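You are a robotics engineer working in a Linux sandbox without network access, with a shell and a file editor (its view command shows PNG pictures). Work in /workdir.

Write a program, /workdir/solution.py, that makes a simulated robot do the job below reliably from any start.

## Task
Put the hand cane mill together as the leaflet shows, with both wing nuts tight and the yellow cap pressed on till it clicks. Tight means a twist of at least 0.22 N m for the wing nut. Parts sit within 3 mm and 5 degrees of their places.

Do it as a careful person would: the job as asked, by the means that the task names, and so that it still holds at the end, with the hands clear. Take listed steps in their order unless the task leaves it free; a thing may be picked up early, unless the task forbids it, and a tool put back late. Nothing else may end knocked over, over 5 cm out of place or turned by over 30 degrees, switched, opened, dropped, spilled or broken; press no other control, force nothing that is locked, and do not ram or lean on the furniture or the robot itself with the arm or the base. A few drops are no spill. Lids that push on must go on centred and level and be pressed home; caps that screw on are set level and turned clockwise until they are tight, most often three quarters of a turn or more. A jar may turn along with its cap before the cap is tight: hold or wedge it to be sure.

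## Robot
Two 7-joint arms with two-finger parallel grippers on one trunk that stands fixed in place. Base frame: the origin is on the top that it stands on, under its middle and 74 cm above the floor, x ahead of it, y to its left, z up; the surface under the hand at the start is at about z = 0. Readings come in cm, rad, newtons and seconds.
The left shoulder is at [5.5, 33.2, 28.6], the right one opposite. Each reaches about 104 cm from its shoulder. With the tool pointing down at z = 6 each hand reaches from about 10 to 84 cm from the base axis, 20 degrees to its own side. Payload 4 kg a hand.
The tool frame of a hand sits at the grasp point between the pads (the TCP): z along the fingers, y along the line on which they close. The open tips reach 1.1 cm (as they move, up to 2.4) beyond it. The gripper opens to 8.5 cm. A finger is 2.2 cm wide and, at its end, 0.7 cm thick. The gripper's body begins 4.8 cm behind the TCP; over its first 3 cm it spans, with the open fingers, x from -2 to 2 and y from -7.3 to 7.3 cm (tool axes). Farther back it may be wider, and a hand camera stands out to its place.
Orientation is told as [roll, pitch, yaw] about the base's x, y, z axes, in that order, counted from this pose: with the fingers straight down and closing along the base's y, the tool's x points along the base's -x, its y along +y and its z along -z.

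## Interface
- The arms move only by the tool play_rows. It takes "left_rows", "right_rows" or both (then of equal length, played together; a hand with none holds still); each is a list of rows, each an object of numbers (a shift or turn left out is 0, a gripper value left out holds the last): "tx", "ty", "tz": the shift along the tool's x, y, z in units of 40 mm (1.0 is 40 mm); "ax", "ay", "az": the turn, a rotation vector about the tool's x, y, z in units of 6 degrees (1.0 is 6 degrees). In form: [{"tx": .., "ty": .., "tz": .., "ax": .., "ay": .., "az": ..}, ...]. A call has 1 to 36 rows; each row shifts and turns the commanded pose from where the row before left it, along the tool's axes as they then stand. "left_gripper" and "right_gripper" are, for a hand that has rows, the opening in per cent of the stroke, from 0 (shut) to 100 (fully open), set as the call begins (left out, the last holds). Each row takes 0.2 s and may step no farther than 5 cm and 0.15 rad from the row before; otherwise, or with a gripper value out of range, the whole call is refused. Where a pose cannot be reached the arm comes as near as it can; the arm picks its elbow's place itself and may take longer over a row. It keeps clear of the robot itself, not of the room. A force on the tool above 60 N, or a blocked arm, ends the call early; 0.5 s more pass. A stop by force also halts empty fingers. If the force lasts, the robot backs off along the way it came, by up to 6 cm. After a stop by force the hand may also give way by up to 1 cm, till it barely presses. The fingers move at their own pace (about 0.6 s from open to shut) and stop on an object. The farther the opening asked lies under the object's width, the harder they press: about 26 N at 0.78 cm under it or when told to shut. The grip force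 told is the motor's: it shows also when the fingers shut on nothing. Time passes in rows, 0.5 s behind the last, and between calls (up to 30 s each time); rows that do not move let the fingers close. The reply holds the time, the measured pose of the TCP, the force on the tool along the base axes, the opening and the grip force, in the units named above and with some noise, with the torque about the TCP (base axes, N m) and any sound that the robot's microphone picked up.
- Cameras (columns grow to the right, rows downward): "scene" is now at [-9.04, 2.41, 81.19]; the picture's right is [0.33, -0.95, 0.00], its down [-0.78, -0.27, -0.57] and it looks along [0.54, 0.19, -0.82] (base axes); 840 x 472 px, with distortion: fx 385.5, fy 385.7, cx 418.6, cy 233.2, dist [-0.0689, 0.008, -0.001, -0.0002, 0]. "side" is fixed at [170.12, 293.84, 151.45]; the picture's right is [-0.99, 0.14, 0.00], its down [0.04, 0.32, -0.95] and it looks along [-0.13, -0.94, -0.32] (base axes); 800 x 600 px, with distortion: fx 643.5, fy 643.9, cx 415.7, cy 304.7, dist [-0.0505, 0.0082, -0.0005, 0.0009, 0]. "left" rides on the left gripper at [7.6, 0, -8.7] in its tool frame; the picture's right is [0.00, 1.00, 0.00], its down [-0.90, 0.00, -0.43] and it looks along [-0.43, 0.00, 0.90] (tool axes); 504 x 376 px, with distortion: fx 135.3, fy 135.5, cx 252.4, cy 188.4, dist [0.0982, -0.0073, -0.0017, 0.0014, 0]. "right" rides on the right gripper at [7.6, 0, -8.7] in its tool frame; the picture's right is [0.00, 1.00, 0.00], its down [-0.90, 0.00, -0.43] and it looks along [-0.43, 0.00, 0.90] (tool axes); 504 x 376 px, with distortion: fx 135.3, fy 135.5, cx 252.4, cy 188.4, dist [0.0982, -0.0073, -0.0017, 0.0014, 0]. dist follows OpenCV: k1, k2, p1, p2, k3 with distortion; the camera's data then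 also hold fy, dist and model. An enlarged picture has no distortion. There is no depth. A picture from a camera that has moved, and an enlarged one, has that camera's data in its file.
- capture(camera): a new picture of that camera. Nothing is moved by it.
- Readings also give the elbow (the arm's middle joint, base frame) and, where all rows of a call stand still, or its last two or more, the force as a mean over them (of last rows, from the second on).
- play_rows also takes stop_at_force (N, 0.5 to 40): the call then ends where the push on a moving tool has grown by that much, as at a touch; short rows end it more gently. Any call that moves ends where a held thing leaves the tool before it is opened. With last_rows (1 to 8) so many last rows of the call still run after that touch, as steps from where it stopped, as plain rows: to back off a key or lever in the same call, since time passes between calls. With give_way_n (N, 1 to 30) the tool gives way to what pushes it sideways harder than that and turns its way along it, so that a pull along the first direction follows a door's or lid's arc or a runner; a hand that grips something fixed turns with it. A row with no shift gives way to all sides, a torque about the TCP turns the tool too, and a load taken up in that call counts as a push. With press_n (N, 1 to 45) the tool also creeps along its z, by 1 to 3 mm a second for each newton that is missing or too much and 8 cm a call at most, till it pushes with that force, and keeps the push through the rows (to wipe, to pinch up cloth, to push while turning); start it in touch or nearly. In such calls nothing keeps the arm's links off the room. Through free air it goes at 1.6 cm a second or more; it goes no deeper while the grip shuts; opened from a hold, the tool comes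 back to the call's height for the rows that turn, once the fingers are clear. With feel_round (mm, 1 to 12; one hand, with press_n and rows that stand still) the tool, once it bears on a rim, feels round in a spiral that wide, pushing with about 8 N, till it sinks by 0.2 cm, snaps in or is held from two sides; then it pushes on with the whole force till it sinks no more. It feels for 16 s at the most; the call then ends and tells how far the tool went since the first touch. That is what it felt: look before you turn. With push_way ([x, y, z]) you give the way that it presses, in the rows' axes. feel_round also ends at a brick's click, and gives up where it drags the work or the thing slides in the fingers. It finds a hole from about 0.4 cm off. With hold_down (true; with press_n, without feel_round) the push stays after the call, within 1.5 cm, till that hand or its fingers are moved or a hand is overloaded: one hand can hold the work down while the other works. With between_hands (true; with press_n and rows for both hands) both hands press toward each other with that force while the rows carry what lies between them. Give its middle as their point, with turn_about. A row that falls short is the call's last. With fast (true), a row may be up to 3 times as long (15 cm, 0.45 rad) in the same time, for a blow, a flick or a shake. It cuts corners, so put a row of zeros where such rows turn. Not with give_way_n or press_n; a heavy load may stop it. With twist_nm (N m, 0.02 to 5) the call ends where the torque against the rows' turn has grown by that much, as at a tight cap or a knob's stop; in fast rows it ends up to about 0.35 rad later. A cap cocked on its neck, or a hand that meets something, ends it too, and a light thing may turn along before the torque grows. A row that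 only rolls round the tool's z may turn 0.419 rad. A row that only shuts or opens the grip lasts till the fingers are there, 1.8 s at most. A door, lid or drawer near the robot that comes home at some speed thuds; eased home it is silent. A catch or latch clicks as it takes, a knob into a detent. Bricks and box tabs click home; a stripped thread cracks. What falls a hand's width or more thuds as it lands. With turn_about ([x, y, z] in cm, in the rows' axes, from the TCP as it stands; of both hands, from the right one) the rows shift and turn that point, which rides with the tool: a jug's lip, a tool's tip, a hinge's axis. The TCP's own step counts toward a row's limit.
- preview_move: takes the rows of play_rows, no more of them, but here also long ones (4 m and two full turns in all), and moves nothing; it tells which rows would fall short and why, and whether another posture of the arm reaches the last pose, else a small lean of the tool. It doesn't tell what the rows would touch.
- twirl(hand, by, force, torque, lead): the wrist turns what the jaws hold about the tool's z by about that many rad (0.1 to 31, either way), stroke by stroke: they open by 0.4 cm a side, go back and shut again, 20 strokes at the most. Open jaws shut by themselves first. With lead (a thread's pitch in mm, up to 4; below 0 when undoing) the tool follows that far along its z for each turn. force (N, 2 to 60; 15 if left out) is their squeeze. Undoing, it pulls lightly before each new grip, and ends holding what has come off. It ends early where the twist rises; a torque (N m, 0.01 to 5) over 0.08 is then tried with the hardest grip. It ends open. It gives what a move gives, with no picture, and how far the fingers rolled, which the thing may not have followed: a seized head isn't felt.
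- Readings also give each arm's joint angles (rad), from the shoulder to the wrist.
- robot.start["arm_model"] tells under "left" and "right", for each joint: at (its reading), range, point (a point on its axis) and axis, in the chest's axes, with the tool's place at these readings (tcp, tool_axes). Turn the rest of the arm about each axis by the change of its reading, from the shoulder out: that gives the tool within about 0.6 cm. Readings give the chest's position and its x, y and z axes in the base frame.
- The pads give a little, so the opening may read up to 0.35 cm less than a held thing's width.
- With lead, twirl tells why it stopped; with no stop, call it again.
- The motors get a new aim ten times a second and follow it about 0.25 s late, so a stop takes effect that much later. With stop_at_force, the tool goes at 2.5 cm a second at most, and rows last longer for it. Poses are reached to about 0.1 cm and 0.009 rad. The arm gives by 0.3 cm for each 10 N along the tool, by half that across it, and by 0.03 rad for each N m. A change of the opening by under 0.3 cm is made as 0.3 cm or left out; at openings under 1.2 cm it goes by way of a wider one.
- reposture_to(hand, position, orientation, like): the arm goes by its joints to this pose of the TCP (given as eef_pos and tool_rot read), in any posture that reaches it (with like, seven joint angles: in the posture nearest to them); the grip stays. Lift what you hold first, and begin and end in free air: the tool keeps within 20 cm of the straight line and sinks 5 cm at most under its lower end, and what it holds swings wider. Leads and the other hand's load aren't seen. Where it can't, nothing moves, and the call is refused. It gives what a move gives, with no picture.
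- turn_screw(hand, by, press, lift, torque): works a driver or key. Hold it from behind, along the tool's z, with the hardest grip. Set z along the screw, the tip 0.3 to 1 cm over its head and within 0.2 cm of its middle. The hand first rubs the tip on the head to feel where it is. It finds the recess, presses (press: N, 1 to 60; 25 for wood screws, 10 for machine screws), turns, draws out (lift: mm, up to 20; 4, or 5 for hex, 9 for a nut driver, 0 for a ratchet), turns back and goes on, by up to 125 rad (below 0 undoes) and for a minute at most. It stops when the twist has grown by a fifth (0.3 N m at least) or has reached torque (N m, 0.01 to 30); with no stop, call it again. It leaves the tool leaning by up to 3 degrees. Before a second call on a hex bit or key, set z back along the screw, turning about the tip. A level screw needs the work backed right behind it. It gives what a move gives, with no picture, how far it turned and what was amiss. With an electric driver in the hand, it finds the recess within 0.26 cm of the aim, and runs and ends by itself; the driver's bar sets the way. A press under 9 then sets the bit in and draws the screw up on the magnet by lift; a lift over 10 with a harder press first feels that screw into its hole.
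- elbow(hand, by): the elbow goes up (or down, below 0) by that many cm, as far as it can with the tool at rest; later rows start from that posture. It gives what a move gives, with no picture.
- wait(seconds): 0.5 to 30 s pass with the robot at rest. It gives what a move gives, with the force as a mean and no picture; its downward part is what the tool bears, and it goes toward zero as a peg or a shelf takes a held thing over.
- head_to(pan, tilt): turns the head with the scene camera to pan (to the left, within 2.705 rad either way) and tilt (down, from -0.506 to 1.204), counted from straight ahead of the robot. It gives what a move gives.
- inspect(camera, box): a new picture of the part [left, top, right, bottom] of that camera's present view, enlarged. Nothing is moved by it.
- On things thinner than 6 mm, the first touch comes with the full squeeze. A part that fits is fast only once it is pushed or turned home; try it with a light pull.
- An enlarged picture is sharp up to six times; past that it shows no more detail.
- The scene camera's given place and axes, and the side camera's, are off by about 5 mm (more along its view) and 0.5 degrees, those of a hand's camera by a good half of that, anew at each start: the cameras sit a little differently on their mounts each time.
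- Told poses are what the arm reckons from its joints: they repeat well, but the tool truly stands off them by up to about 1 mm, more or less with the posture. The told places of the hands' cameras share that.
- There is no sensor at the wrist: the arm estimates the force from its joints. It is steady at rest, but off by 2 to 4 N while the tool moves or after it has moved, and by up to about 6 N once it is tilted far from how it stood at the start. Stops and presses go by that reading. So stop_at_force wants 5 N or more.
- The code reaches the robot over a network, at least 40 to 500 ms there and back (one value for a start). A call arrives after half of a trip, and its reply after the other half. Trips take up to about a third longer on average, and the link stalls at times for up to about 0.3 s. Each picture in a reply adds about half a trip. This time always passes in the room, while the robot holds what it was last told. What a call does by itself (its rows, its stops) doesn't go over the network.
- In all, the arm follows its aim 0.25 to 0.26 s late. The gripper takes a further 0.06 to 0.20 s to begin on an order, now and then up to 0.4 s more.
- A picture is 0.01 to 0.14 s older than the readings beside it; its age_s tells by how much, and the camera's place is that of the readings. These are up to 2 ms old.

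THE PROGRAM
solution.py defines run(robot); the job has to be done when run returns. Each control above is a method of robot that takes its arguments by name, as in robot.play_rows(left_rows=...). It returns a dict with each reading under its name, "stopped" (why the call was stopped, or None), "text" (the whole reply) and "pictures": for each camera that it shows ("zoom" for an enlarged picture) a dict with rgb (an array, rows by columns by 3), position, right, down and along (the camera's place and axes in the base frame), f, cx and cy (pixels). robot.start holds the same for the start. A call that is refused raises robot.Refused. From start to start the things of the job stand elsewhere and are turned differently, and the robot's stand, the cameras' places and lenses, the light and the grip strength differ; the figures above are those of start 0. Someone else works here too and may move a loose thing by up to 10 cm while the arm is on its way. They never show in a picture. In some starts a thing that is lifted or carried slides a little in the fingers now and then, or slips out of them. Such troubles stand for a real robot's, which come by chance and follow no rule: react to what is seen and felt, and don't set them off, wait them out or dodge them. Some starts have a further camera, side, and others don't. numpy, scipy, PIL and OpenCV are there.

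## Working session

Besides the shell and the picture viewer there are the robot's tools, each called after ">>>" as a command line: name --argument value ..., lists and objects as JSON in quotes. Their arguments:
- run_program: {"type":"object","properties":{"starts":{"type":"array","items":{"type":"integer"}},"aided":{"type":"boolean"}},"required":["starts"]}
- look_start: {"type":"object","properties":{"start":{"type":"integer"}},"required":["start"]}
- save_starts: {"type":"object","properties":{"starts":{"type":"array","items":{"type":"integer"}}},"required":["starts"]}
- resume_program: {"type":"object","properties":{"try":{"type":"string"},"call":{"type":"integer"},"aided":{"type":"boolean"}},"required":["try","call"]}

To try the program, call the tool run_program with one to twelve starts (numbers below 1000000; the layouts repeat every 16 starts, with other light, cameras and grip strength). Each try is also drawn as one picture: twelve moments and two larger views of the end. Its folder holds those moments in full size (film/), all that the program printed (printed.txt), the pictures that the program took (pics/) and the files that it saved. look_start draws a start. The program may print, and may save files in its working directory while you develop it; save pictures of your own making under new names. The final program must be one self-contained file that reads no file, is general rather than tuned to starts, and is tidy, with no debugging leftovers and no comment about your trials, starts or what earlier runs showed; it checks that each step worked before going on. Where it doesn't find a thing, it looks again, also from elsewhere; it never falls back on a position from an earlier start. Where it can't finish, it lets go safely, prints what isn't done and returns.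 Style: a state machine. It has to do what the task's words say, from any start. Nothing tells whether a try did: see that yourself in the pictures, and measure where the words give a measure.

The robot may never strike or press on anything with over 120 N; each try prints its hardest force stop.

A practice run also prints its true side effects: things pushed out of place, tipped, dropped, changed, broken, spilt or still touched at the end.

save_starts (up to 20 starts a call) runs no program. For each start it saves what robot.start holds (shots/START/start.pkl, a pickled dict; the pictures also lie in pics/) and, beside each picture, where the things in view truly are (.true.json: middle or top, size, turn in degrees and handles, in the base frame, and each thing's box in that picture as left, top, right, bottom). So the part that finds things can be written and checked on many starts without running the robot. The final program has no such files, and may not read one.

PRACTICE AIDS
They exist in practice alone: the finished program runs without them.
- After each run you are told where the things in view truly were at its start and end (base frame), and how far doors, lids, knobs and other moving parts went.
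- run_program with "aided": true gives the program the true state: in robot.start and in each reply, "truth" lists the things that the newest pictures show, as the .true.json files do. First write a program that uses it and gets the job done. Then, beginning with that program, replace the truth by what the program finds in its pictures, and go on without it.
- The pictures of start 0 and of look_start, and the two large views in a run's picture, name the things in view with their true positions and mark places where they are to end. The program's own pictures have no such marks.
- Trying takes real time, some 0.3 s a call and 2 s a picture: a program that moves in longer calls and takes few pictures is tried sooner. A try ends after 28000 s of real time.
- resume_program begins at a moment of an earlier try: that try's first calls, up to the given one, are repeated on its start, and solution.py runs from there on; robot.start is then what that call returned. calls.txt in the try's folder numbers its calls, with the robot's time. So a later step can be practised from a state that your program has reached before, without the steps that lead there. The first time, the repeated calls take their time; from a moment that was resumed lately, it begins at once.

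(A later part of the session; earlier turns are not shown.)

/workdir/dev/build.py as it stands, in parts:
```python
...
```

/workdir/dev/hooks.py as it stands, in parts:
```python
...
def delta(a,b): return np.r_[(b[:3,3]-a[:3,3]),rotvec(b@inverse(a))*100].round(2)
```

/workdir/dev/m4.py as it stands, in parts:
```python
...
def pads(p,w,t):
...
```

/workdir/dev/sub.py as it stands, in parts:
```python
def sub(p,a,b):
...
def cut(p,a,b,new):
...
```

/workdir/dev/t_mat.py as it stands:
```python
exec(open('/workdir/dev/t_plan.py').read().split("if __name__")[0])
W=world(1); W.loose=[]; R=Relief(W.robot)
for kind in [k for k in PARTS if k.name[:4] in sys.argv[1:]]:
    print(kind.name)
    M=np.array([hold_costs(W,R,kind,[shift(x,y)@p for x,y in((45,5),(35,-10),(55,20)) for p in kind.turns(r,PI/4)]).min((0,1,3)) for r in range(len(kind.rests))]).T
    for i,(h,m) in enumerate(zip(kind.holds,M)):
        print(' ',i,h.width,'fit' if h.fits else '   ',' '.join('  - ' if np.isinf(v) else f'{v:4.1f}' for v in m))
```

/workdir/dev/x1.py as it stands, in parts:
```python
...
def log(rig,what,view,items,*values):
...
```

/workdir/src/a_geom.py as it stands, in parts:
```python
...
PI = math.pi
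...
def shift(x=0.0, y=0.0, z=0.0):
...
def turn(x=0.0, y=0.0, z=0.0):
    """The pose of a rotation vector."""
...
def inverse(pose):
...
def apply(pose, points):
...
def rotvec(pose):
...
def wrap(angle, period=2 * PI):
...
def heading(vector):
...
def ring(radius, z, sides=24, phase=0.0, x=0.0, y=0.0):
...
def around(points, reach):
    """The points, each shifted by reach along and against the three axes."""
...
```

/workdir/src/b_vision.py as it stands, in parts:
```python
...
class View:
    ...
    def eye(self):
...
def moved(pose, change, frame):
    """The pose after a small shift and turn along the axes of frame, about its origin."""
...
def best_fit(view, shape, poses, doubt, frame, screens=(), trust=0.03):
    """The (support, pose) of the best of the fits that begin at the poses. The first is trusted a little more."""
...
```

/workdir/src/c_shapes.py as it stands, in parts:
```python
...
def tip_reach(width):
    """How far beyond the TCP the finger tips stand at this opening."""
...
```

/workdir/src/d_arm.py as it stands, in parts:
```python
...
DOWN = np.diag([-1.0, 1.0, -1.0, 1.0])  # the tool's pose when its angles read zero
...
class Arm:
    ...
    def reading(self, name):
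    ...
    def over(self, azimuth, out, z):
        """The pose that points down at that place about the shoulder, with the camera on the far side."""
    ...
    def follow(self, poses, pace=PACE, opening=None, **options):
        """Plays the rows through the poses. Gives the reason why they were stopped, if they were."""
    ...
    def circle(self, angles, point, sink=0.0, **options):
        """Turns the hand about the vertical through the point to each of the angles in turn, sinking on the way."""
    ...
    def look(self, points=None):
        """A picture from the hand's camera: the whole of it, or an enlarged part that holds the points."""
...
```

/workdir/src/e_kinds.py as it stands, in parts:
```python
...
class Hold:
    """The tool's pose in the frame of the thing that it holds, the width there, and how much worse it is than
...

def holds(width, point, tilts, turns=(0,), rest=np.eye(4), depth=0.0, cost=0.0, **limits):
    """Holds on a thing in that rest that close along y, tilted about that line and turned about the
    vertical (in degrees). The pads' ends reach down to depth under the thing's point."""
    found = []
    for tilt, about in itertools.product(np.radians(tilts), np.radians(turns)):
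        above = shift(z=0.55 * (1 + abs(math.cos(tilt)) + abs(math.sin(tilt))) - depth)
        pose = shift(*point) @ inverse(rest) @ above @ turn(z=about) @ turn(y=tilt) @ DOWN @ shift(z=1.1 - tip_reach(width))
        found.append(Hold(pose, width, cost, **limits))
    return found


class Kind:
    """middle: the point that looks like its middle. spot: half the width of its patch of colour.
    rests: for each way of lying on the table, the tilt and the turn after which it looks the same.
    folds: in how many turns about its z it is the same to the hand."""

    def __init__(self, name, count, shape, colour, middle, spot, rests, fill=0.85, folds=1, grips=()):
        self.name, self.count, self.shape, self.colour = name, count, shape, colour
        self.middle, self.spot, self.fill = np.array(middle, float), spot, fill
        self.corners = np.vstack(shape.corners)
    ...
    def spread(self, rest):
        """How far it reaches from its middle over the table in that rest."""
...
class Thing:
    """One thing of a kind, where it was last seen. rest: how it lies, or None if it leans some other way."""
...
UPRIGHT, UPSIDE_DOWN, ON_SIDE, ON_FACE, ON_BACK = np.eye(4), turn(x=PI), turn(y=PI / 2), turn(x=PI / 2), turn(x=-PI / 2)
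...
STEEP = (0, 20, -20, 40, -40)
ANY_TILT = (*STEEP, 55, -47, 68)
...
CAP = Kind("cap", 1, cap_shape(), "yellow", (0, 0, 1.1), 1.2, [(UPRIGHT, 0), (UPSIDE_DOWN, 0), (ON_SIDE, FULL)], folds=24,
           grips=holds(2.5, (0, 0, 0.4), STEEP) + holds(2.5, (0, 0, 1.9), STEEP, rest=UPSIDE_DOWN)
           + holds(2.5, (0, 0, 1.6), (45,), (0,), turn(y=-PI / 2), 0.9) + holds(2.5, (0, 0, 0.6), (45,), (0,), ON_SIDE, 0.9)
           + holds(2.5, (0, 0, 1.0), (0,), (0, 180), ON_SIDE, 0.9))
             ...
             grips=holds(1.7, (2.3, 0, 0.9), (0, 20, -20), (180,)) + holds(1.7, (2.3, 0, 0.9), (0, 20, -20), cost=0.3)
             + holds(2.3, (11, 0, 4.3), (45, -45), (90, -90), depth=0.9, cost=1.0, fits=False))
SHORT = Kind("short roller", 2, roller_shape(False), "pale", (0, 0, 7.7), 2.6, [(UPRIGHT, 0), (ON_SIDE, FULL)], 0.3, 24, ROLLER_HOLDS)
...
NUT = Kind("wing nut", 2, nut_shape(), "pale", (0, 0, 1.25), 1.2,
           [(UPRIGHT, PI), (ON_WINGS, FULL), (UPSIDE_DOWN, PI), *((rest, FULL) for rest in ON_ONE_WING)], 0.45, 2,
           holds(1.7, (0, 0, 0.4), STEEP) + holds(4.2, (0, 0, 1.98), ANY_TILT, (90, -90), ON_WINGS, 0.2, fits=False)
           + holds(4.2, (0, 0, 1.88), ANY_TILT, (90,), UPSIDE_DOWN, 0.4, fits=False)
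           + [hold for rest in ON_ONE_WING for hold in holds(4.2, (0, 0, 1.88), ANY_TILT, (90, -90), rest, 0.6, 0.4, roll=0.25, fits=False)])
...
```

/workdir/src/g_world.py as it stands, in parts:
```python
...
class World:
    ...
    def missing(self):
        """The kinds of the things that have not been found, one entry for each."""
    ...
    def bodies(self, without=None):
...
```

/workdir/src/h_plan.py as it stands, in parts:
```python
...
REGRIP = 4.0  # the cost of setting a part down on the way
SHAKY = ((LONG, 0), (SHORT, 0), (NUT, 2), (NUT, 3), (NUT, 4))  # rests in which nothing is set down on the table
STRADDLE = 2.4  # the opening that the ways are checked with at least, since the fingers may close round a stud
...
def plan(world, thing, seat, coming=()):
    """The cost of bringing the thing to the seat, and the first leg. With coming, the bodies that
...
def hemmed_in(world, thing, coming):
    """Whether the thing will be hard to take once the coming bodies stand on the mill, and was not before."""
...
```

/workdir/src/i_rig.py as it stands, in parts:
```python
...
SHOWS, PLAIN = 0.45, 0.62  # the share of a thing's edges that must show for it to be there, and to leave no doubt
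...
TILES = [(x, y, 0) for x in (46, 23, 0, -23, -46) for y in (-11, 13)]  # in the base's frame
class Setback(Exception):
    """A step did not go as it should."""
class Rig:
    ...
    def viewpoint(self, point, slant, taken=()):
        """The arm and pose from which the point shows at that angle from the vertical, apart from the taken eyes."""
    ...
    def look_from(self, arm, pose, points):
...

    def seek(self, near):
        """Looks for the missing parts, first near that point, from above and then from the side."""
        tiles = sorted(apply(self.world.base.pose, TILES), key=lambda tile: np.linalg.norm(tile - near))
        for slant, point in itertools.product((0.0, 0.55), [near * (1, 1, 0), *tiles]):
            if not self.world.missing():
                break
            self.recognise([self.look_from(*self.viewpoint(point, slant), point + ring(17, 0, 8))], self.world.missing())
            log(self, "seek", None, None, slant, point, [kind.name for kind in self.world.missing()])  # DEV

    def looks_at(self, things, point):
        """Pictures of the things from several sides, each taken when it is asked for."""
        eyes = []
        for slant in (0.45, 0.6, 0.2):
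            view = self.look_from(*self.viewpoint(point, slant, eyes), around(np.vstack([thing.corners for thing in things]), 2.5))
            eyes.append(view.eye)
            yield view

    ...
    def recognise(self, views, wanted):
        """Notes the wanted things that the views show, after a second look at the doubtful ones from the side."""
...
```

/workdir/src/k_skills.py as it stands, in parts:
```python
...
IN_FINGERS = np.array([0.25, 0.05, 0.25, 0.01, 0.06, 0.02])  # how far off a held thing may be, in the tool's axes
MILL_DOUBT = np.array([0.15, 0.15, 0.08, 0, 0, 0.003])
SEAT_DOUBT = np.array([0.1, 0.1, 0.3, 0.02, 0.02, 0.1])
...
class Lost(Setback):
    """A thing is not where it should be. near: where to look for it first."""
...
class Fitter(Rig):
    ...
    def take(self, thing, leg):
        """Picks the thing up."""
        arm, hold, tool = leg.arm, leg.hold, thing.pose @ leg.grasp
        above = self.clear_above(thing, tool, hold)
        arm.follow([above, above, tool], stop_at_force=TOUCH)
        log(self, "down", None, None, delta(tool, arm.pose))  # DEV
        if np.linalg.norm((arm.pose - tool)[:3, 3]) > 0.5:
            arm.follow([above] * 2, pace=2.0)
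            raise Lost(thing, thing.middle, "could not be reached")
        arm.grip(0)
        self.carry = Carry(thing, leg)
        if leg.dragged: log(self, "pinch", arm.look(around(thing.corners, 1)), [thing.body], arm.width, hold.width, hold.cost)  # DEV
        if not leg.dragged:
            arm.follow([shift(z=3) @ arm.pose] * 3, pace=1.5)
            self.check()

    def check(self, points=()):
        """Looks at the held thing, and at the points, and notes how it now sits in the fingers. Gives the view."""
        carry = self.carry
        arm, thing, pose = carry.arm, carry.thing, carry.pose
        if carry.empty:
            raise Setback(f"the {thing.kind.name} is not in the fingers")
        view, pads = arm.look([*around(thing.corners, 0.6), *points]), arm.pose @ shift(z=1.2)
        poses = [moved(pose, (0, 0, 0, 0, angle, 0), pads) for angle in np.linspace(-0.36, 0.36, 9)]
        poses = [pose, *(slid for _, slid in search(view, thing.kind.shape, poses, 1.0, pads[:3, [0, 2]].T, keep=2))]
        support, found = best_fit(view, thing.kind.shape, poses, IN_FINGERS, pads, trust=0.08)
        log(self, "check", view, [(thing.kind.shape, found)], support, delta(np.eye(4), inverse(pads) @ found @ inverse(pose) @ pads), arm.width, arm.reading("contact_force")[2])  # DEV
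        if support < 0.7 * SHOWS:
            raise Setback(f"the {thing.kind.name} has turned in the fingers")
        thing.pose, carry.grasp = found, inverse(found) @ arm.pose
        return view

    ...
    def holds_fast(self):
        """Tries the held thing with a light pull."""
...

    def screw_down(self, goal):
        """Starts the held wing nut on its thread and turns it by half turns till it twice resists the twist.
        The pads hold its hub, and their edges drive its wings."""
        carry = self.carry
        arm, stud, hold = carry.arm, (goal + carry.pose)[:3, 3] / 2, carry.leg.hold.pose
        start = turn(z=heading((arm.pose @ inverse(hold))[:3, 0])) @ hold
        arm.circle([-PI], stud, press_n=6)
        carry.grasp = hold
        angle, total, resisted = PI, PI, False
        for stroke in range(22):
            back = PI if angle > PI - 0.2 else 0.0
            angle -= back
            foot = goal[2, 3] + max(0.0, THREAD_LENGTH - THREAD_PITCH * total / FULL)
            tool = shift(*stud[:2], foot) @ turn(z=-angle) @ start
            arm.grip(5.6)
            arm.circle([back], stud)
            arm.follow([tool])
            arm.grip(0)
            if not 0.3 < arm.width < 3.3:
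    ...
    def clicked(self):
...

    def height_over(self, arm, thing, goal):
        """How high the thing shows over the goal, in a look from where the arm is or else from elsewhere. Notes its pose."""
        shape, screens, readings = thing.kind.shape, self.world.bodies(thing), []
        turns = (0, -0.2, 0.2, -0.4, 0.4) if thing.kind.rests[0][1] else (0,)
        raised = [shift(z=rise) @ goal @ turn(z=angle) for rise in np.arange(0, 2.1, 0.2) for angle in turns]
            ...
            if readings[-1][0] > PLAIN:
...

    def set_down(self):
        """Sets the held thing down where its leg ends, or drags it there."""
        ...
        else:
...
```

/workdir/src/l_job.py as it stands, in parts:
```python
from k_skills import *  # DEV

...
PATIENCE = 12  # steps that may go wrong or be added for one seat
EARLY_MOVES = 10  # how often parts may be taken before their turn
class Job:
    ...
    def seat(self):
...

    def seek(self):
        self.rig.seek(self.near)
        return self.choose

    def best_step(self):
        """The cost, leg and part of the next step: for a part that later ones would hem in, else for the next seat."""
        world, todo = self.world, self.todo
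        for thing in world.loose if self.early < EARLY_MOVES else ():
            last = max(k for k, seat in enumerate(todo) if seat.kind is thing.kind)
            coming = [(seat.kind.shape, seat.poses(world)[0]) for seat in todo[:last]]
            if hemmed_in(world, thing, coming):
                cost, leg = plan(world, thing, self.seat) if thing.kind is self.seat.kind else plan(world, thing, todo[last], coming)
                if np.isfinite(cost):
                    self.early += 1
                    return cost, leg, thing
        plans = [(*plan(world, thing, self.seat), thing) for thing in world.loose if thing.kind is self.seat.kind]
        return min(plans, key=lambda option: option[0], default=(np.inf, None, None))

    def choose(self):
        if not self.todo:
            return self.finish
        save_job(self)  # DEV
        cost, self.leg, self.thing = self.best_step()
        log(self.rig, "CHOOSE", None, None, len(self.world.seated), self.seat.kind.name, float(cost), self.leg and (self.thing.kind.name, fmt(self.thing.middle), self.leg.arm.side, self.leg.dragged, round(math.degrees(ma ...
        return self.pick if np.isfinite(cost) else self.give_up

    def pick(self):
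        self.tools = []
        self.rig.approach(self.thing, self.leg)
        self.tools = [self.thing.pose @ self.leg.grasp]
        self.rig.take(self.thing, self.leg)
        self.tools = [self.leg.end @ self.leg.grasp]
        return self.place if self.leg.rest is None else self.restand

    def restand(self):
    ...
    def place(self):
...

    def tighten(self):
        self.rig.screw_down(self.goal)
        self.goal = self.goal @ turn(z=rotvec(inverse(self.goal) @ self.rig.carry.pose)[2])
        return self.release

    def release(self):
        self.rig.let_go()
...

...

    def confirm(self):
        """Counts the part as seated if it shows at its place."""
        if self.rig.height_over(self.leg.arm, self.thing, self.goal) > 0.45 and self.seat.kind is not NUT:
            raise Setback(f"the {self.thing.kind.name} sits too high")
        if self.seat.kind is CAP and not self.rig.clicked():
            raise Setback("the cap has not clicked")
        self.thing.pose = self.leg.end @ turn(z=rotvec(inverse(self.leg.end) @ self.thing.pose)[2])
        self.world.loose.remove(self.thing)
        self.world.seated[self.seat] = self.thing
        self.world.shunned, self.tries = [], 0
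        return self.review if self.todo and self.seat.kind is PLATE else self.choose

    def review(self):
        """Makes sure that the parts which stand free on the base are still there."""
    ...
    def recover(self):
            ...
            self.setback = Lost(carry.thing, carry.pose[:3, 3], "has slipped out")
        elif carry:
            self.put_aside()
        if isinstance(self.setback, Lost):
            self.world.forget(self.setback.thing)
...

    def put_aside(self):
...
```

```bash
cd /workdir && cat > /tmp/ed.py <<'E'
exec(open('/workdir/dev/sub.py').read())
cut('e_kinds','def holds(','class Kind:','''def holds(width, point, tilts, turns=(0,), rest=np.eye(4), depth=0.0, cost=0.0, aside=0.0, **limits):
    """Holds on a thing in that rest that close along y, tilted about that line and turned about the
    vertical (in degrees). The pads' ends reach down to depth under the thing's point. They lie aside
    of it toward the hand, so that they also clear the table once the thing is laid over."""
    found = []
    for tilt, about in itertools.product(np.radians(tilts), np.radians(turns)):
        above = shift(aside * np.sign(tilt), 0, 0.55 * (1 + abs(math.cos(tilt)) + abs(math.sin(tilt))) - depth)
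        pose = shift(*point) @ inverse(rest) @ turn(z=about) @ above @ turn(y=tilt) @ DOWN @ shift(z=1.1 - tip_reach(width))
        found.append(Hold(pose, width, cost, **limits))
    return found


''')
cut('e_kinds','           grips=holds(2.5, (0, 0, 0.4), STEEP)','GEAR = ','''           grips=holds(2.5, (0, 0, 0.4), STEEP) + holds(2.5, (0, 0, 0.25), (45, -45), aside=0.35)
           + holds(2.5, (0, 0, 1.95), (0, 45, -45), rest=UPSIDE_DOWN, aside=0.35) + holds(2.5, (0, 0, 1.0), (0,), (0, 180), ON_SIDE, 0.9))
''')
sub('e_kinds','(45, -45), (90, -90), depth=0.9, cost=1.0, fits=False))','(45, -45), (90, -90), depth=0.9, cost=1.0, aside=0.35, fits=False)\n             + holds(2.3, (11, 0, 4.8), (0,), (90, -90), ON_FACE, 0.9, 1.0, fits=False)\n             + holds(2.3, (11, 0, 4.8), (0,), (90, -90), ON_BACK, 0.9, 1.0, fits=False))')
sub('e_kinds','holds(4.2, (0, 0, 1.88), ANY_TILT, (90,), UPSIDE_DOWN, 0.4, fits=False)','holds(4.2, (0, 0, 1.88), (34, -34), (90,), UPSIDE_DOWN, 0.45, aside=1.0, fits=False)')
sub('h_plan',', (NUT, 2), (NUT, 3), (NUT, 4))',', (NUT, 2))')
E
cat dev/sub.py; python3 /tmp/ed.py; python3 dev/t_mat.py cap cran wing | awk 'NR<32 || /^  2[12] /'
```

```text
def sub(p,a,b):
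    p='/workdir/src/'+p+'.py'; s=open(p).read(); assert s.count(a)==1,(p,a,s.count(a)); open(p,'w').write(s.replace(a,b))
def cut(p,a,b,new):
    p='/workdir/src/'+p+'.py'; s=open(p).read(); assert s.count(a)==1,(p,a,s.count(a)); i=s.index(a); j=s.index(b,i+1) if b else len(s); open(p,'w').write(s[:i]+new+s[j:])
cap
  0 2.5 fit  0.0   -    - 
  1 2.5 fit  0.1   -    - 
  2 2.5 fit  0.1   -    - 
  3 2.5 fit  0.2   -    - 
  4 2.5 fit  0.2   -    - 
  5 2.5 fit  0.3   -   0.6
  6 2.5 fit  0.6   -   0.3
  7 2.5 fit   -   0.0   - 
  8 2.5 fit   -   0.3  0.6
  9 2.5 fit   -   0.6  0.3
  10 2.5 fit   -    -   0.0
  11 2.5 fit   -    -   0.0
crank
  0 1.7 fit  0.0   -    - 
  1 1.7 fit  0.1   -    - 
  2 1.7 fit  0.1   -    - 
  3 1.7 fit  0.3   -    - 
  4 1.7 fit  0.4   -    - 
  5 1.7 fit  0.4   -    - 
  6 2.3      1.3  1.6   - 
  7 2.3      1.3   -   1.6
  8 2.3      1.3   -   1.3
  9 2.3      1.3  1.3   - 
  10 2.3       -   1.0   - 
  11 2.3       -   1.0   - 
  12 2.3       -    -   1.0
  13 2.3       -    -   1.0
wing nut
  0 1.7 fit  0.0   -    -    -    - 
  1 1.7 fit  0.1   -    -    -    - 
  21 4.2       -   0.2  0.2   -    - 
  22 4.2       -   0.2  0.2   -    - 
```

```bash
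cd /workdir && (timeout 570 python3 dev/t_drop.py 1 6 cap cran wing > /tmp/a.txt 2>&1 & timeout 570 python3 dev/t_drop.py 2 6 plat gear bush shor long cane > /tmp/b.txt 2>&1; wait; cat /tmp/a.txt /tmp/b.txt)
```

```text
cap 0 0 0 0 0 0 -
cap 1 20 20 20 20 20 20
cap 2 0 0 20 20 20 20
crank 0 - - - - - -
crank 1 10 0 0 D0 10 D0
crank 2 0 FAIL(L6 s16 [31.5 8.0]) 0 20 0 D0
wing  0 0 - - - 0 0
wing  1 0 D0 FAIL(L13 s12 [22.5 1.8]) 0 10 0
wing  2 10 FAIL(L12 s12 [7.7 -9.4]) 10 10 10 10
wing  3 30 0 30 30 30 D30
wing  4 40 D0 40 0 40 40
plate 0 - - - - - -
gear 0 - - - - - -
gear 1 2 D2 2 2 FAIL(L3 s14 [1.4 8.6]) 2
gear 2 D0 D 2 2 - 0
bush 0 - - - - - -
bush 1 3 3 3 13 13 3
bush 2 - - D D D D
bush 3 2 2 2 D - D2
short 0 - - - - - -
short 1 0 FAIL(L12 s6 [-13.0 9.7]) 0 0 0 0
long  0 - - - - - -
long  1 FAIL(L8 s4 [4.5 9.8]) D10 0 D0 - FAIL(L4 s4 [3.5 -10.8])
cane  0 - - - - - -
cane  1 3 3 3 3 3 2
cane  2 2 - 0 D 0 -
cane  3 - - 3 - 3 D3
```

```bash
cd /workdir && cat > /tmp/ed.py <<'E'
exec(open('/workdir/dev/sub.py').read())
# wider look at a held thing
cut('k_skills','        poses = [moved(pose, (0, 0, 0, 0, angle, 0), pads)','        log(self, "check"','''        shape, across = thing.kind.shape, pads[:3, [0, 2]].T
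        poses = [moved(pose, (0, 0, 0, 0, angle, 0), pads) for angle in np.linspace(-0.36, 0.36, 9)]
        poses = [pose, *(slid for _, slid in search(view, shape, poses, 1.0, across, keep=2))]
        support, found = best_fit(view, shape, poses, IN_FINGERS, pads, trust=0.08)
        if support < SHOWS:
            poses = [moved(pose, (0, 0, 0, *turns), pads) for turns in itertools.product(*ASKEW)]
            other, askew = best_fit(view, shape, [slid for _, slid in search(view, shape, poses, 1.2, across, keep=6)], 2 * IN_FINGERS, pads)
            log(self, "askew", view, [(shape, askew)], support, other, delta(np.eye(4), inverse(pads) @ askew @ inverse(pose) @ pads))  # DEV
            if other > support + 0.12:
                support, found = other, askew
''')
sub('k_skills','MILL_DOUBT = ','ASKEW = (-0.15, 0, 0.15), np.linspace(-0.75, 0.75, 11), np.linspace(-0.45, 0.45, 7)  # how it may turn when it is knocked\nMILL_DOUBT = ')
# guarded lift
sub('k_skills','''            arm.follow([shift(z=3) @ arm.pose] * 3, pace=1.5)
            self.check()
''','''            if arm.follow([shift(z=3) @ arm.pose] * 3, pace=1.5, stop_at_force=25) and not self.carry.empty:
                raise Setback(f"the {thing.kind.name} does not lift freely")
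            self.check()
''')
# screwing can be taken up again
cut('k_skills','    def screw_down(','        for stroke in range(22)','''    def screw_down(self, goal):
        """Starts the held wing nut on its thread and turns it by half turns till it twice resists the twist.
        The pads hold its hub, and their edges drive its wings."""
        carry = self.carry
        arm, stud, hold = carry.arm, (goal + carry.pose)[:3, 3] / 2, carry.leg.hold.pose
        start = turn(z=heading((carry.leg.end @ carry.leg.grasp @ inverse(hold))[:3, 0])) @ hold
        angle = wrap(rotvec(inverse(start) @ arm.pose)[2] - 2) + 2
        arm.circle([min(angle - PI, -0.1)], stud, press_n=6)
        carry.grasp = hold
        angle, total, resisted = max(PI, angle + 0.1), PI, False
''')
cut('k_skills','    def height_over(','    def set_down(','''    def find_over(self, thing, goal, height, first=()):
        """Looks for the thing at the goal or up to that height over it, in the first views or else from
        elsewhere. Notes its pose, and gives the support of its edges."""
        kind, screens, readings = thing.kind, self.world.bodies(thing), []
        turns = [angle for angle in np.arange(-8, 9) * min(0.2, 0.6 / kind.spread(0)) if abs(angle) <= kind.rests[0][1] / 2]
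        raised = [shift(z=rise) @ goal @ turn(z=angle) for rise in np.arange(0, height + 0.1, 0.2) for angle in turns]
        for view in itertools.chain(first, self.looks_at([thing, Thing(kind, raised[-1])], thing.middle)):
            poses = [goal, *(pose for _, pose in search(view, kind.shape, raised, 0.1 if view in first else 0.3, keep=3, screens=screens))]
            readings.append(best_fit(view, kind.shape, poses, SEAT_DOUBT, None, screens))
            log(self, "sits", view, [(kind.shape, readings[-1][1])], readings[-1][0], delta(goal, readings[-1][1]))  # DEV
            if readings[-1][0] > PLAIN:
                break
        support, thing.pose = max(readings, key=lambda reading: reading[0])
        thing.rest = 0
        return support

''')
cut('i_rig','    def seek(self, near):','    def looks_at(','''    def seek(self, points, slants):
        """Looks for the missing parts round each of the points, from each of the angles to the vertical."""
        for slant, point in itertools.product(slants, points):
            if not self.world.missing():
                break
            point = point * (1, 1, 0)
            self.recognise([self.look_from(*self.viewpoint(point, slant), point + ring(17, 0, 8))], self.world.missing())
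            log(self, "seek", None, None, slant, point, [kind.name for kind in self.world.missing()])  # DEV

''')
cut('l_job','    def seek(self):','    def choose(','''    def seek(self):
        """Looks for what is missing where it was last known, and at the seat that it was bound for."""
        self.rig.seek([self.near], [0.0])
        if self.todo and self.seat.kind in self.world.missing():
            thing = Thing(self.seat.kind, self.seat.poses(self.world)[0])
            if self.rig.find_over(thing, thing.pose, self.seat.gates[0]) > PLAIN:
                self.world.loose.append(thing)
        return self.search if self.world.missing() else self.choose

    def search(self):
        """Looks over the whole table, from above and then from the side."""
        tiles = sorted(apply(self.world.base.pose, TILES), key=lambda tile: np.linalg.norm(tile - self.near))
        self.rig.seek([self.near], [0.55])
        self.rig.seek(tiles, [0.0, 0.55])
        return self.choose

    def best_step(self):
        """The cost, leg and part of the next step: for a part that is stuck over the next seat, else for
        one that later parts would hem in, else for the best one for that seat."""
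        world, todo = self.world, self.todo
        fitting = [thing for thing in world.loose if thing.kind is self.seat.kind]
        stuck = [thing for thing in fitting if np.linalg.norm((thing.pose - self.seat.poses(world)[0])[:2, 3]) < 1.5]
        for thing in world.loose if self.early < EARLY_MOVES and not stuck else ():
            last = max(k for k, seat in enumerate(todo) if seat.kind is thing.kind)
            coming = [(seat.kind.shape, seat.poses(world)[0]) for seat in todo[:last]]
            if hemmed_in(world, thing, coming):
                cost, leg = plan(world, thing, self.seat) if thing in fitting else plan(world, thing, todo[last], coming)
                if np.isfinite(cost):
                    self.early += 1
                    return cost, leg, thing
        plans = [(*plan(world, thing, self.seat), thing) for thing in stuck or fitting]
        return min(plans, key=lambda option: option[0], default=(np.inf, None, None))

''')
sub('l_job','''        return self.pick if np.isfinite(cost) else self.give_up
''','''        if np.isfinite(cost):
            return self.pick
        self.tries += PATIENCE // 4
        if self.thing is None:
            raise Setback(f"no {self.seat.kind.name} is to be seen")
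        raise Lost(self.thing, self.thing.middle, "cannot be taken as it seems to lie")
''')
cut('l_job','    def tighten(self):','    def release(','''    def tighten(self):
        self.rig.screw_down(self.goal)
        return self.release

''')
cut('l_job','    def confirm(self):','        self.world.loose.remove','''    def confirm(self):
        """Counts the part as seated if it shows at its place. A wing nut has been felt to be tight."""
        thing, kind = self.thing, self.seat.kind
        goal = self.goal @ turn(z=rotvec(inverse(self.goal) @ thing.pose)[2])
        support = self.rig.find_over(thing, goal, 2.0, [self.leg.arm.look(around(thing.corners, 1.5))])
        if kind is not NUT and support < SHOWS + 0.08:
            raise Lost(thing, thing.middle, "is not at its place")
        if kind is not NUT and thing.pose[2, 3] > goal[2, 3] + 0.45:
            raise Setback(f"the {kind.name} sits too high")
        if kind is CAP and not self.rig.clicked():
            raise Setback("the cap has not clicked")
        thing.pose = self.leg.end @ turn(z=rotvec(inverse(self.leg.end) @ thing.pose)[2])
''')
sub('l_job','self.world.loose.remove(self.thing)\n        self.world.seated[self.seat] = self.thing','self.world.loose.remove(thing)\n        self.world.seated[self.seat] = thing')
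sub('l_job','''        elif carry:
            self.put_aside()
''','''        elif carry and self.seat.kind is NUT and self.leg.rest is None and rig.holds_fast():
            self.goal = self.leg.end
            return self.tighten
        elif carry:
            self.put_aside()
''')
E
python3 /tmp/ed.py; grep -n "rotvec(inverse(self.goal)\|def delta" -A1 src/l_job.py dev/hooks.py | head; cat dev/r.py
```

```text
src/l_job.py:123:        goal = self.goal @ turn(z=rotvec(inverse(self.goal) @ thing.pose)[2])
src/l_job.py-124-        support = self.rig.find_over(thing, goal, 2.0, [self.leg.arm.look(around(thing.corners, 1.5))])
--
dev/hooks.py:31:def delta(a,b): return np.r_[(b[:3,3]-a[:3,3]),rotvec(b@inverse(a))*100].round(2)
def run(robot):
    def f(robot):
        job=resume(JOB,robot); job.run(job.choose)
    guarded(f,robot)
```

```bash
cd /workdir && cat > /tmp/ed.py <<'E'
exec(open('/workdir/dev/sub.py').read())
sub('l_job','''            raise Setback(f"no {self.seat.kind.name} is to be seen")
''','''            self.world.loose = [thing for thing in self.world.loose if thing.kind.colour != self.seat.kind.colour]
            raise Setback(f"no {self.seat.kind.name} is to be seen")
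''')
E
python3 /tmp/ed.py; python3 dev/build.py dev/hooks.py dev/x1.py; python3 -m pyflakes solution.py 2>&1 | head; timeout 500 python3 dev/t_plan.py 0 8
```

```text
2115 lines
python3.13: No module named pyflakes
0 5s *plat l8.8D(20>20r0); *wing l15.5D(20>20r1); shor l6.6(25>65r0); plat l3.2(20>20); wing l7.3(47>66r0); wing l11.4(0>0r1); wing l7.4(47>66r0); gear l4.2(40>40); cap r4.7(20>20r0)
8 4s *shor l16.3D(20>20r1); shor r7.6(25>65r0); plat l3.2(20>20); bush l5.6(55>55); wing l8.4(47>66r0); wing l11.4(0>0r1); wing r7.4(47>66r0); gear l2.6(40>40); cap l4.7(20>20r0)
```

>>> run_program --starts '[32,35,24,27,28,29,30,31]'

```text
start 32: the program ran to its end; ended at 1698 s after 684 calls; force stops 0; side effects: none; picture: runs/043_start32/film.png
truly, at the start (base frame, cm): flanged bush middle [50.0, 9.6, 1.3], turned 90.0 degrees; flanged bush middle [52.0, 2.1, 1.3], turned -7.0 degrees; flanged bush middle [61.3, -17.1, 1.3], turned 77.0 degrees; flanged bush middle [59.4, 11.9, 1.3], turned 27.0 degrees; flanged bush middle [56.0, -8.6, 1.3], turned 155.0 degrees; flanged bush middle [54.8, -12.9, 1.3], turned -75.0 degrees; short-shaft roller middle [28.8, 17.4, 7.7], turned -63.0 degrees; gear middle [59.6, 39.8, 1.2], turned 71.0 degrees; long-shaft roller middle [20.5, 19.5, 9.4], turned 99.0 degrees; gear middle [29.5, 37.2, 1.2], turned 6.0 degrees; short-shaft roller middle [43.8, -14.6, 2.6], turned -98.0 degrees; gear middle [35.5, 59.5, 1.2], turned 158.0 degrees; bearing plate middle [51.4, 31.7, 0.7], turned 94.0 degrees; crank middle [53.2, 69.4, 3.9], turned 132.0 degrees; cane guide middle [50.1, 60.0, 4.5], turned 171.0 degrees; wing nut middle [41.2, 44.0, 0.7], turned -136.0 degrees
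truly, at the end (base frame, cm): flanged bush middle [40.0, 30.6, 15.6], turned -143.0 degrees; flanged bush middle [40.0, 25.0, 4.6], turned 22.0 degrees; flanged bush middle [40.0, 30.6, 4.6], turned 24.0 degrees; flanged bush middle [40.1, 19.5, 4.6], turned 148.0 degrees; flanged bush middle [40.1, 25.0, 15.6], turned 24.0 degrees; flanged bush middle [40.1, 19.5, 15.6], turned 23.0 degrees; short-shaft roller middle [40.1, 19.5, 11.5], turned 63.0 degrees; gear middle [40.0, 25.0, 18.0], turned 101.0 degrees; long-shaft roller middle [40.0, 25.0, 13.2], turned 34.0 degrees; gear middle [40.0, 30.5, 18.0], turned -6.0 degrees; short-shaft roller middle [40.0, 30.5, 11.5], turned -1.0 degrees; gear middle [40.1, 19.5, 18.0], turned -66.0 degrees; bearing plate middle [40.0, 25.1, 14.9], turned 90.0 degrees; crank middle [39.7, 30.7, 22.9], turned 94.0 degrees; cane guide middle [44.5, 22.3, 7.7], turned -91.0 degrees; wing nut middle [40.0, 37.5, 16.8], turned -81.0 degrees
The mill is put together.

start 35: the program ran to its end; ended at 1794 s after 765 calls; force stops 0; side effects: none; picture: runs/043_start35/film.png
truly, at the start (base frame, cm): flanged bush middle [48.0, 12.2, 1.3], turned -68.0 degrees; flanged bush middle [41.2, 7.6, 1.3], turned 126.0 degrees; flanged bush middle [46.1, -23.0, 1.3], turned -33.0 degrees; flanged bush middle [16.3, 1.9, 1.3], turned -48.0 degrees; flanged bush middle [50.1, -15.8, 1.3], turned -103.0 degrees; flanged bush middle [15.5, -26.1, 1.3], turned -96.0 degrees; short-shaft roller middle [35.8, -9.9, 7.7], turned -76.0 degrees; gear middle [41.4, 54.7, 1.2], turned -180.0 degrees; long-shaft roller middle [16.2, 18.1, 9.4], turned 100.0 degrees; gear middle [32.8, 65.2, 1.2], turned -100.0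 degrees; short-shaft roller middle [46.8, -6.9, 7.7], turned -102.0 degrees; gear middle [16.1, 27.6, 1.2], turned -172.0 degrees; bearing plate middle [42.6, 35.2, 0.7], turned 88.0 degrees; crank middle [18.9, 40.0, 3.9], turned -67.0 degrees; cane guide middle [30.8, 57.7, 4.5], turned -1.0 degrees; wing nut middle [21.7, 71.1, 0.7], turned 38.0 degrees
truly, at the end (base frame, cm): flanged bush middle [30.0, 19.5, 4.6], turned 66.0 degrees; flanged bush middle [30.0, 24.9, 4.6], turned 112.0 degrees; flanged bush middle [30.0, 30.5, 4.6], turned -48.0 degrees; flanged bush middle [30.0, 25.0, 15.6], turned -15.0 degrees; flanged bush middle [30.0, 19.5, 15.6], turned 168.0 degrees; flanged bush middle [30.0, 30.5, 15.6], turned -67.0 degrees; short-shaft roller middle [30.0, 19.4, 11.5], turned -46.0 degrees; gear middle [30.0, 19.4, 18.0], turned 6.0 degrees; long-shaft roller middle [30.0, 24.9, 13.2], turned 152.0 degrees; gear middle [30.0, 24.9, 18.0], turned 101.0 degrees; short-shaft roller middle [29.9, 30.5, 11.5], turned 151.0 degrees; gear middle [30.0, 30.5, 18.0], turned -30.0 degrees; bearing plate middle [29.9, 25.1, 14.9], turned -90.0 degrees; crank middle [29.8, 30.6, 22.9], turned 92.0 degrees; cane guide middle [34.6, 22.2, 7.7], turned -90.0 degrees; wing nut middle [30.0, 12.5, 16.9], turned -23.0 degrees
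The mill is put together.

start 24: the program ran to its end; ended at 1830 s after 773 calls; force stops 0; side effects: none; picture: runs/043_start24/film.png
truly, at the start (base frame, cm): flanged bush middle [44.2, 8.4, 1.3], turned 131.0 degrees; flanged bush middle [57.0, 6.7, 1.3], turned -16.0 degrees; flanged bush middle [44.0, -18.4, 1.3], turned -79.0 degrees; flanged bush middle [19.7, 21.2, 1.3], turned -118.0 degrees; flanged bush middle [57.4, -26.0, 1.3], turned -153.0 degrees; flanged bush middle [34.1, -30.0, 1.3], turned 95.0 degrees; short-shaft roller middle [30.5, 13.1, 2.6], turned 6.0 degrees; gear middle [45.9, 59.8, 1.2], turned 82.0 degrees; long-shaft roller middle [28.1, 26.0, 9.4], turned -109.0 degrees; gear middle [15.6, 34.4, 1.2], turned -93.0 degrees; short-shaft roller middle [50.7, -7.9, 7.7], turned 138.0 degrees; gear middle [37.0, 62.0, 1.2], turned 42.0 degrees; bearing plate middle [54.4, 25.0, 0.7], turned 92.0 degrees; crank middle [60.7, 70.3, 3.9], turned -104.0 degrees; cane guide middle [34.9, 53.9, 4.5], turned 98.0 degrees; wing nut middle [57.1, 43.3, 0.7], turned -28.0 degrees
truly, at the end (base frame, cm): flanged bush middle [40.0, 30.5, 15.6], turned -34.0 degrees; flanged bush middle [39.9, 24.9, 4.6], turned 2.0 degrees; flanged bush middle [40.0, 19.4, 4.6], turned 122.0 degrees; flanged bush middle [40.0, 24.9, 15.5], turned -155.0 degrees; flanged bush middle [40.0, 30.5, 4.6], turned 7.0 degrees; short-shaft roller middle [40.0, 30.5, 11.5], turned -60.0 degrees; gear middle [40.0, 19.4, 18.0], turned -54.0 degrees; long-shaft roller middle [39.9, 24.9, 13.2], turned 32.0 degrees; gear middle [40.0, 30.5, 18.0], turned -6.0 degrees; short-shaft roller middle [40.0, 19.4, 11.5], turned 74.0 degrees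; gear middle [39.9, 24.9, 18.0], turned -139.0 degrees; bearing plate middle [39.9, 24.9, 14.9], turned 90.0 degrees; crank middle [39.8, 30.5, 22.9], turned 92.0 degrees; cane guide middle [44.5, 22.2, 7.7], turned 91.0 degrees; wing nut middle [40.0, 37.5, 16.8], turned 59.0 degrees; wing nut middle [40.0, 12.5, 16.9], turned -112.0 degrees
The mill is put together.

start 27: the program ran to its end; ended at 1612 s after 686 calls; force stops 0; side effects: none; picture: runs/043_start27/film.png
truly, at the start (base frame, cm): flanged bush middle [40.8, -15.5, 1.3], turned -111.0 degrees; flanged bush middle [30.8, 32.7, 1.3], turned -104.0 degrees; flanged bush middle [36.4, -7.6, 1.3], turned 23.0 degrees; flanged bush middle [37.3, -21.1, 1.3], turned 5.0 degrees; flanged bush middle [40.1, 7.6, 1.3], turned -146.0 degrees; flanged bush middle [26.7, 7.7, 1.3], turned -75.0 degrees; short-shaft roller middle [25.2, -18.5, 2.6], turned 75.0 degrees; gear middle [37.0, 49.1, 1.2], turned 165.0 degrees; long-shaft roller middle [31.7, -7.9, 2.6], turned -126.0 degrees; gear middle [20.0, 63.7, 1.2], turned 154.0 degrees; short-shaft roller middle [6.7, 18.5, 7.7], turned -147.0 degrees; gear middle [24.5, 79.5, 1.2], turned 175.0 degrees; bearing plate middle [36.5, 25.0, 0.7], turned 90.0 degrees; crank middle [20.6, 46.6, 3.9], turned -68.0 degrees; cane guide middle [9.8, 65.7, 4.5], turned 159.0 degrees; wing nut middle [28.4, 45.9, 0.7], turned -78.0 degrees
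truly, at the end (base frame, cm): flanged bush middle [20.1, 24.9, 4.6], turned -94.0 degrees; flanged bush middle [20.0, 30.5, 4.6], turned -100.0 degrees; flanged bush middle [20.1, 25.0, 15.6], turned -21.0 degrees; flanged bush middle [20.0, 19.5, 4.6], turned 7.0 degrees; flanged bush middle [20.0, 30.5, 15.6], turned 127.0 degrees; flanged bush middle [20.0, 19.5, 15.6], turned -45.0 degrees; short-shaft roller middle [20.0, 30.5, 11.5], turned -45.0 degrees; gear middle [20.0, 30.5, 18.0], turned 126.0 degrees; long-shaft roller middle [20.0, 24.9, 13.2], turned 157.0 degrees; gear middle [20.0, 19.5, 18.0], turned -54.0 degrees; short-shaft roller middle [20.0, 19.5, 11.5], turned -106.0 degrees; gear middle [20.0, 24.9, 18.0], turned 42.0 degrees; bearing plate middle [20.0, 25.1, 14.9], turned 90.0 degrees; crank middle [19.4, 30.6, 22.9], turned 97.0 degrees; cane guide middle [24.5, 22.3, 7.7], turned 90.0 degrees; wing nut middle [20.0, 37.5, 16.8], turned 95.0 degrees
The mill is put together.

start 28: the program ran to its end; ended at 1787 s after 686 calls; force stops 0; side effects: none; picture: runs/043_start28/film.png
truly, at the start (base frame, cm): flanged bush middle [29.4, 20.6, 1.3], turned -41.0 degrees; flanged bush middle [20.0, 11.6, 1.3], turned -86.0 degrees; flanged bush middle [54.7, -13.3, 1.3], turned -122.0 degrees; flanged bush middle [59.0, 7.0, 1.3], turned -105.0 degrees; flanged bush middle [49.2, -4.0, 1.3], turned 31.0 degrees; flanged bush middle [33.4, -27.9, 1.3], turned 58.0 degrees; short-shaft roller middle [26.7, 12.9, 2.6], turned 176.0 degrees; gear middle [29.8, 31.2, 1.2], turned -32.0 degrees; long-shaft roller middle [47.5, 4.2, 9.4], turned 77.0 degrees; gear middle [33.3, 47.8, 1.2], turned 96.0 degrees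; short-shaft roller middle [41.5, -9.2, 7.7], turned 120.0 degrees; gear middle [26.7, 67.0, 1.2], turned -91.0 degrees; bearing plate middle [57.2, 27.5, 0.7], turned 85.0 degrees; crank middle [55.5, 68.4, 3.9], turned -68.0 degrees; cane guide middle [41.5, 47.8, 4.5], turned -69.0 degrees; wing nut middle [41.9, 79.2, 0.7], turned 179.0 degrees
truly, at the end (base frame, cm): flanged bush middle [40.0, 30.4, 15.6], turned 67.0 degrees; flanged bush middle [39.9, 19.6, 15.6], turned 108.0 degrees; flanged bush middle [40.0, 19.5, 4.6], turned 84.0 degrees; flanged bush middle [39.9, 24.9, 4.6], turned -114.0 degrees; flanged bush middle [39.8, 24.9, 15.6], turned -108.0 degrees; flanged bush middle [39.9, 30.5, 4.6], turned -18.0 degrees; short-shaft roller middle [40.0, 30.4, 11.5], turned -117.0 degrees; gear middle [40.0, 30.4, 18.0], turned -6.0 degrees; long-shaft roller middle [39.9, 24.9, 13.2], turned -147.0 degrees; gear middle [39.9, 19.6, 18.0], turned -6.0 degrees; short-shaft roller middle [39.9, 19.6, 11.5], turned -133.0 degrees; gear middle [39.8, 24.9, 18.0], turned 157.0 degrees; bearing plate middle [39.9, 25.0, 14.9], turned -90.0 degrees; crank middle [39.4, 30.6, 22.9], turned 93.0 degrees; cane guide middle [44.6, 22.3, 7.7], turned -90.0 degrees; wing nut middle [40.0, 12.5, 16.8], turned -111.0 degrees
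The mill is put together.

start 29: the program ran to its end; ended at 887 s after 359 calls; force stops 10, the hardest at 88 N; side effects: none; picture: runs/043_start29/film.png
truly, at the start (base frame, cm): flanged bush middle [54.8, 11.6, 1.3], turned 86.0 degrees; flanged bush middle [16.4, 5.5, 1.3], turned -89.0 degrees; flanged bush middle [27.1, 13.8, 1.3], turned 49.0 degrees; flanged bush middle [46.3, -13.3, 1.3], turned -74.0 degrees; flanged bush middle [54.6, -1.9, 1.3], turned -173.0 degrees; flanged bush middle [55.2, -16.4, 1.3], turned 154.0 degrees; short-shaft roller middle [23.5, -33.1, 7.7], turned -30.0 degrees; gear middle [46.8, 66.5, 1.2], turned -164.0 degrees; long-shaft roller middle [51.3, -30.3, 9.4], turned 179.0 degrees; gear middle [18.6, 16.6, 1.2], turned -31.0 degrees; short-shaft roller middle [38.9, -5.4, 2.6], turned -86.0 degrees; gear middle [54.3, 53.7, 1.2], turned 139.0 degrees; bearing plate middle [46.9, 15.0, 0.7], turned 89.0 degrees; crank middle [34.4, 46.4, 3.9], turned -174.0 degrees; cane guide middle [34.8, 61.2, 4.5], turned -53.0 degrees; wing nut middle [34.6, 54.1, 0.7], turned -132.0 degrees
truly, at the end (base frame, cm): flanged bush middle [34.9, 14.4, 4.6], turned -165.0 degrees; flanged bush middle [34.9, 14.3, 15.6], turned -66.0 degrees; flanged bush middle [27.1, 13.8, 1.3], turned 49.0 degrees; flanged bush middle [34.9, 20.0, 15.6], turned -23.0 degrees; flanged bush middle [35.0, 20.1, 4.6], turned -123.0 degrees; flanged bush middle [35.0, 25.5, 4.6], turned -68.0 degrees; short-shaft roller middle [34.9, 14.4, 11.5], turned -163.0 degrees; gear middle [46.8, 66.5, 1.2], turned -164.0 degrees; long-shaft roller middle [35.0, 20.1, 13.2], turned -102.0 degrees; gear middle [18.6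, 16.6, 1.2], turned -31.0 degrees; short-shaft roller middle [35.0, 25.5, 11.5], turned 0.0 degrees; gear middle [54.3, 53.7, 1.2], turned 139.0 degrees; bearing plate middle [34.9, 19.9, 14.9], turned 90.0 degrees; crank middle [34.4, 46.4, 3.9], turned -174.0 degrees; cane guide middle [39.5, 17.3, 7.7], turned 90.0 degrees; wing nut middle [34.6, 54.1, 0.7], turned -132.0 degrees
Not fitted: bush, wing nut, wing nut, gear, gear, gear, crank, cap

start 30: the program ran to its end; ended at 489 s after 198 calls; force stops 0; side effects: none; picture: runs/043_start30/film.png
truly, at the start (base frame, cm): flanged bush middle [44.1, -10.8, 1.3], turned -37.0 degrees; flanged bush middle [20.7, -23.4, 1.3], turned 9.0 degrees; flanged bush middle [8.4, 17.5, 1.3], turned 164.0 degrees; flanged bush middle [41.4, 31.6, 1.3], turned -88.0 degrees; flanged bush middle [34.5, -2.7, 1.3], turned 61.0 degrees; flanged bush middle [18.8, 16.3, 1.3], turned -159.0 degrees; short-shaft roller middle [48.1, -2.7, 7.7], turned 19.0 degrees; gear middle [18.9, 26.9, 1.2], turned -131.0 degrees; long-shaft roller middle [36.4, -11.2, 9.4], turned 49.0 degrees; gear middle [39.3, 53.0, 1.2], turned 178.0 degrees; short-shaft roller middle [36.3, -25.3, 7.7], turned -43.0 degrees; gear middle [25.7, 58.9, 1.2], turned 77.0 degrees; bearing plate middle [50.3, 21.2, 0.7], turned 87.0 degrees; crank middle [42.6, 72.0, 3.9], turned -165.0 degrees; cane guide middle [41.5, 40.2, 4.5], turned -7.0 degrees; wing nut middle [44.9, 53.9, 0.7], turned -79.0 degrees
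truly, at the end (base frame, cm): flanged bush middle [44.1, -10.8, 1.3], turned -37.0 degrees; flanged bush middle [13.4, -19.2, 1.3], turned 9.0 degrees; flanged bush middle [8.4, 17.5, 1.3], turned 164.0 degrees; flanged bush middle [30.0, 30.6, 4.6], turned -86.0 degrees; flanged bush middle [30.0, 25.0, 4.6], turned -149.0 degrees; flanged bush middle [30.0, 19.6, 4.6], turned -129.0 degrees; short-shaft roller middle [48.1, -2.7, 7.7], turned 19.0 degrees; gear middle [18.9, 26.9, 1.2], turned -131.0 degrees; long-shaft roller middle [36.4, -11.2, 9.4], turned 49.0 degrees; gear middle [39.3, 53.0, 1.2], turned 177.0 degrees; short-shaft roller middle [36.3, -25.3, 7.7], turned -43.0 degrees; gear middle [25.6, 58.9, 1.2], turned 77.0 degrees; bearing plate middle [50.3, 21.2, 0.7], turned 87.0 degrees; crank middle [42.6, 72.0, 3.9], turned -165.0 degrees; cane guide middle [32.9, 58.9, 1.5], turned 10.0 degrees; wing nut middle [44.9, 53.9, 0.7], turned -79.0 degrees
Not fitted: cane guide, long roller, short roller, short roller, plate, bush, bush, bush, wing nut, wing nut,

start 31: the program ran to its end; ended at 1687 s after 630 calls; force stops 0; side effects: none; picture: runs/043_start31/film.png
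truly, at the start (base frame, cm): flanged bush middle [48.2, -14.5, 1.3], turned 11.0 degrees; flanged bush middle [21.1, 18.5, 1.3], turned -120.0 degrees; flanged bush middle [51.7, -2.4, 1.3], turned -50.0 degrees; flanged bush middle [39.7, -23.3, 1.3], turned 46.0 degrees; flanged bush middle [37.1, 6.6, 1.3], turned -61.0 degrees; flanged bush middle [41.8, 15.0, 1.3], turned -85.0 degrees; short-shaft roller middle [40.3, -10.8, 7.7], turned 62.0 degrees; gear middle [43.5, 55.7, 1.2], turned -152.0 degrees; long-shaft roller middle [12.0, -23.4, 9.4], turned 66.0 degrees; gear middle [18.0, 35.2, 1.2], turned -135.0 degrees; short-shaft roller middle [12.2, 23.8, 7.7], turned -105.0 degrees; gear middle [17.7, 52.6, 1.2], turned 129.0 degrees; bearing plate middle [48.8, 26.7, 0.7], turned 91.0 degrees; crank middle [22.3, 68.1, 3.9], turned 105.0 degrees; cane guide middle [43.1, 72.2, 4.5], turned -156.0 degrees; wing nut middle [33.8, 66.8, 0.7], turned 43.0 degrees
truly, at the end (base frame, cm): flanged bush middle [30.0, 19.5, 4.6], turned 113.0 degrees; flanged bush middle [30.0, 30.5, 15.6], turned -111.0 degrees; flanged bush middle [30.0, 25.0, 4.6], turned 1.0 degrees; flanged bush middle [29.9, 25.0, 15.5], turned -62.0 degrees; flanged bush middle [30.0, 19.5, 15.6], turned -156.0 degrees; short-shaft roller middle [30.0, 19.5, 11.5], turned 74.0 degrees; gear middle [29.9, 25.0, 18.0], turned 40.0 degrees; long-shaft roller middle [29.9, 25.0, 13.2], turned 37.0 degrees; gear middle [29.9, 30.5, 18.0], turned -150.0 degrees; short-shaft roller middle [29.9, 30.5, 11.5], turned 30.0 degrees; gear middle [30.0, 19.5, 18.0], turned 6.0 degrees; bearing plate middle [30.0, 25.1, 14.9], turned 90.0 degrees; crank middle [29.2, 30.7, 22.9], turned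 97.0 degrees; cane guide middle [34.5, 22.3, 7.7], turned 89.0 degrees; wing nut middle [30.0, 12.5, 16.8], turned -118.0 degrees; wing nut middle [30.0, 37.5, 16.8], turned 88.0 degrees
The mill is put together.
```

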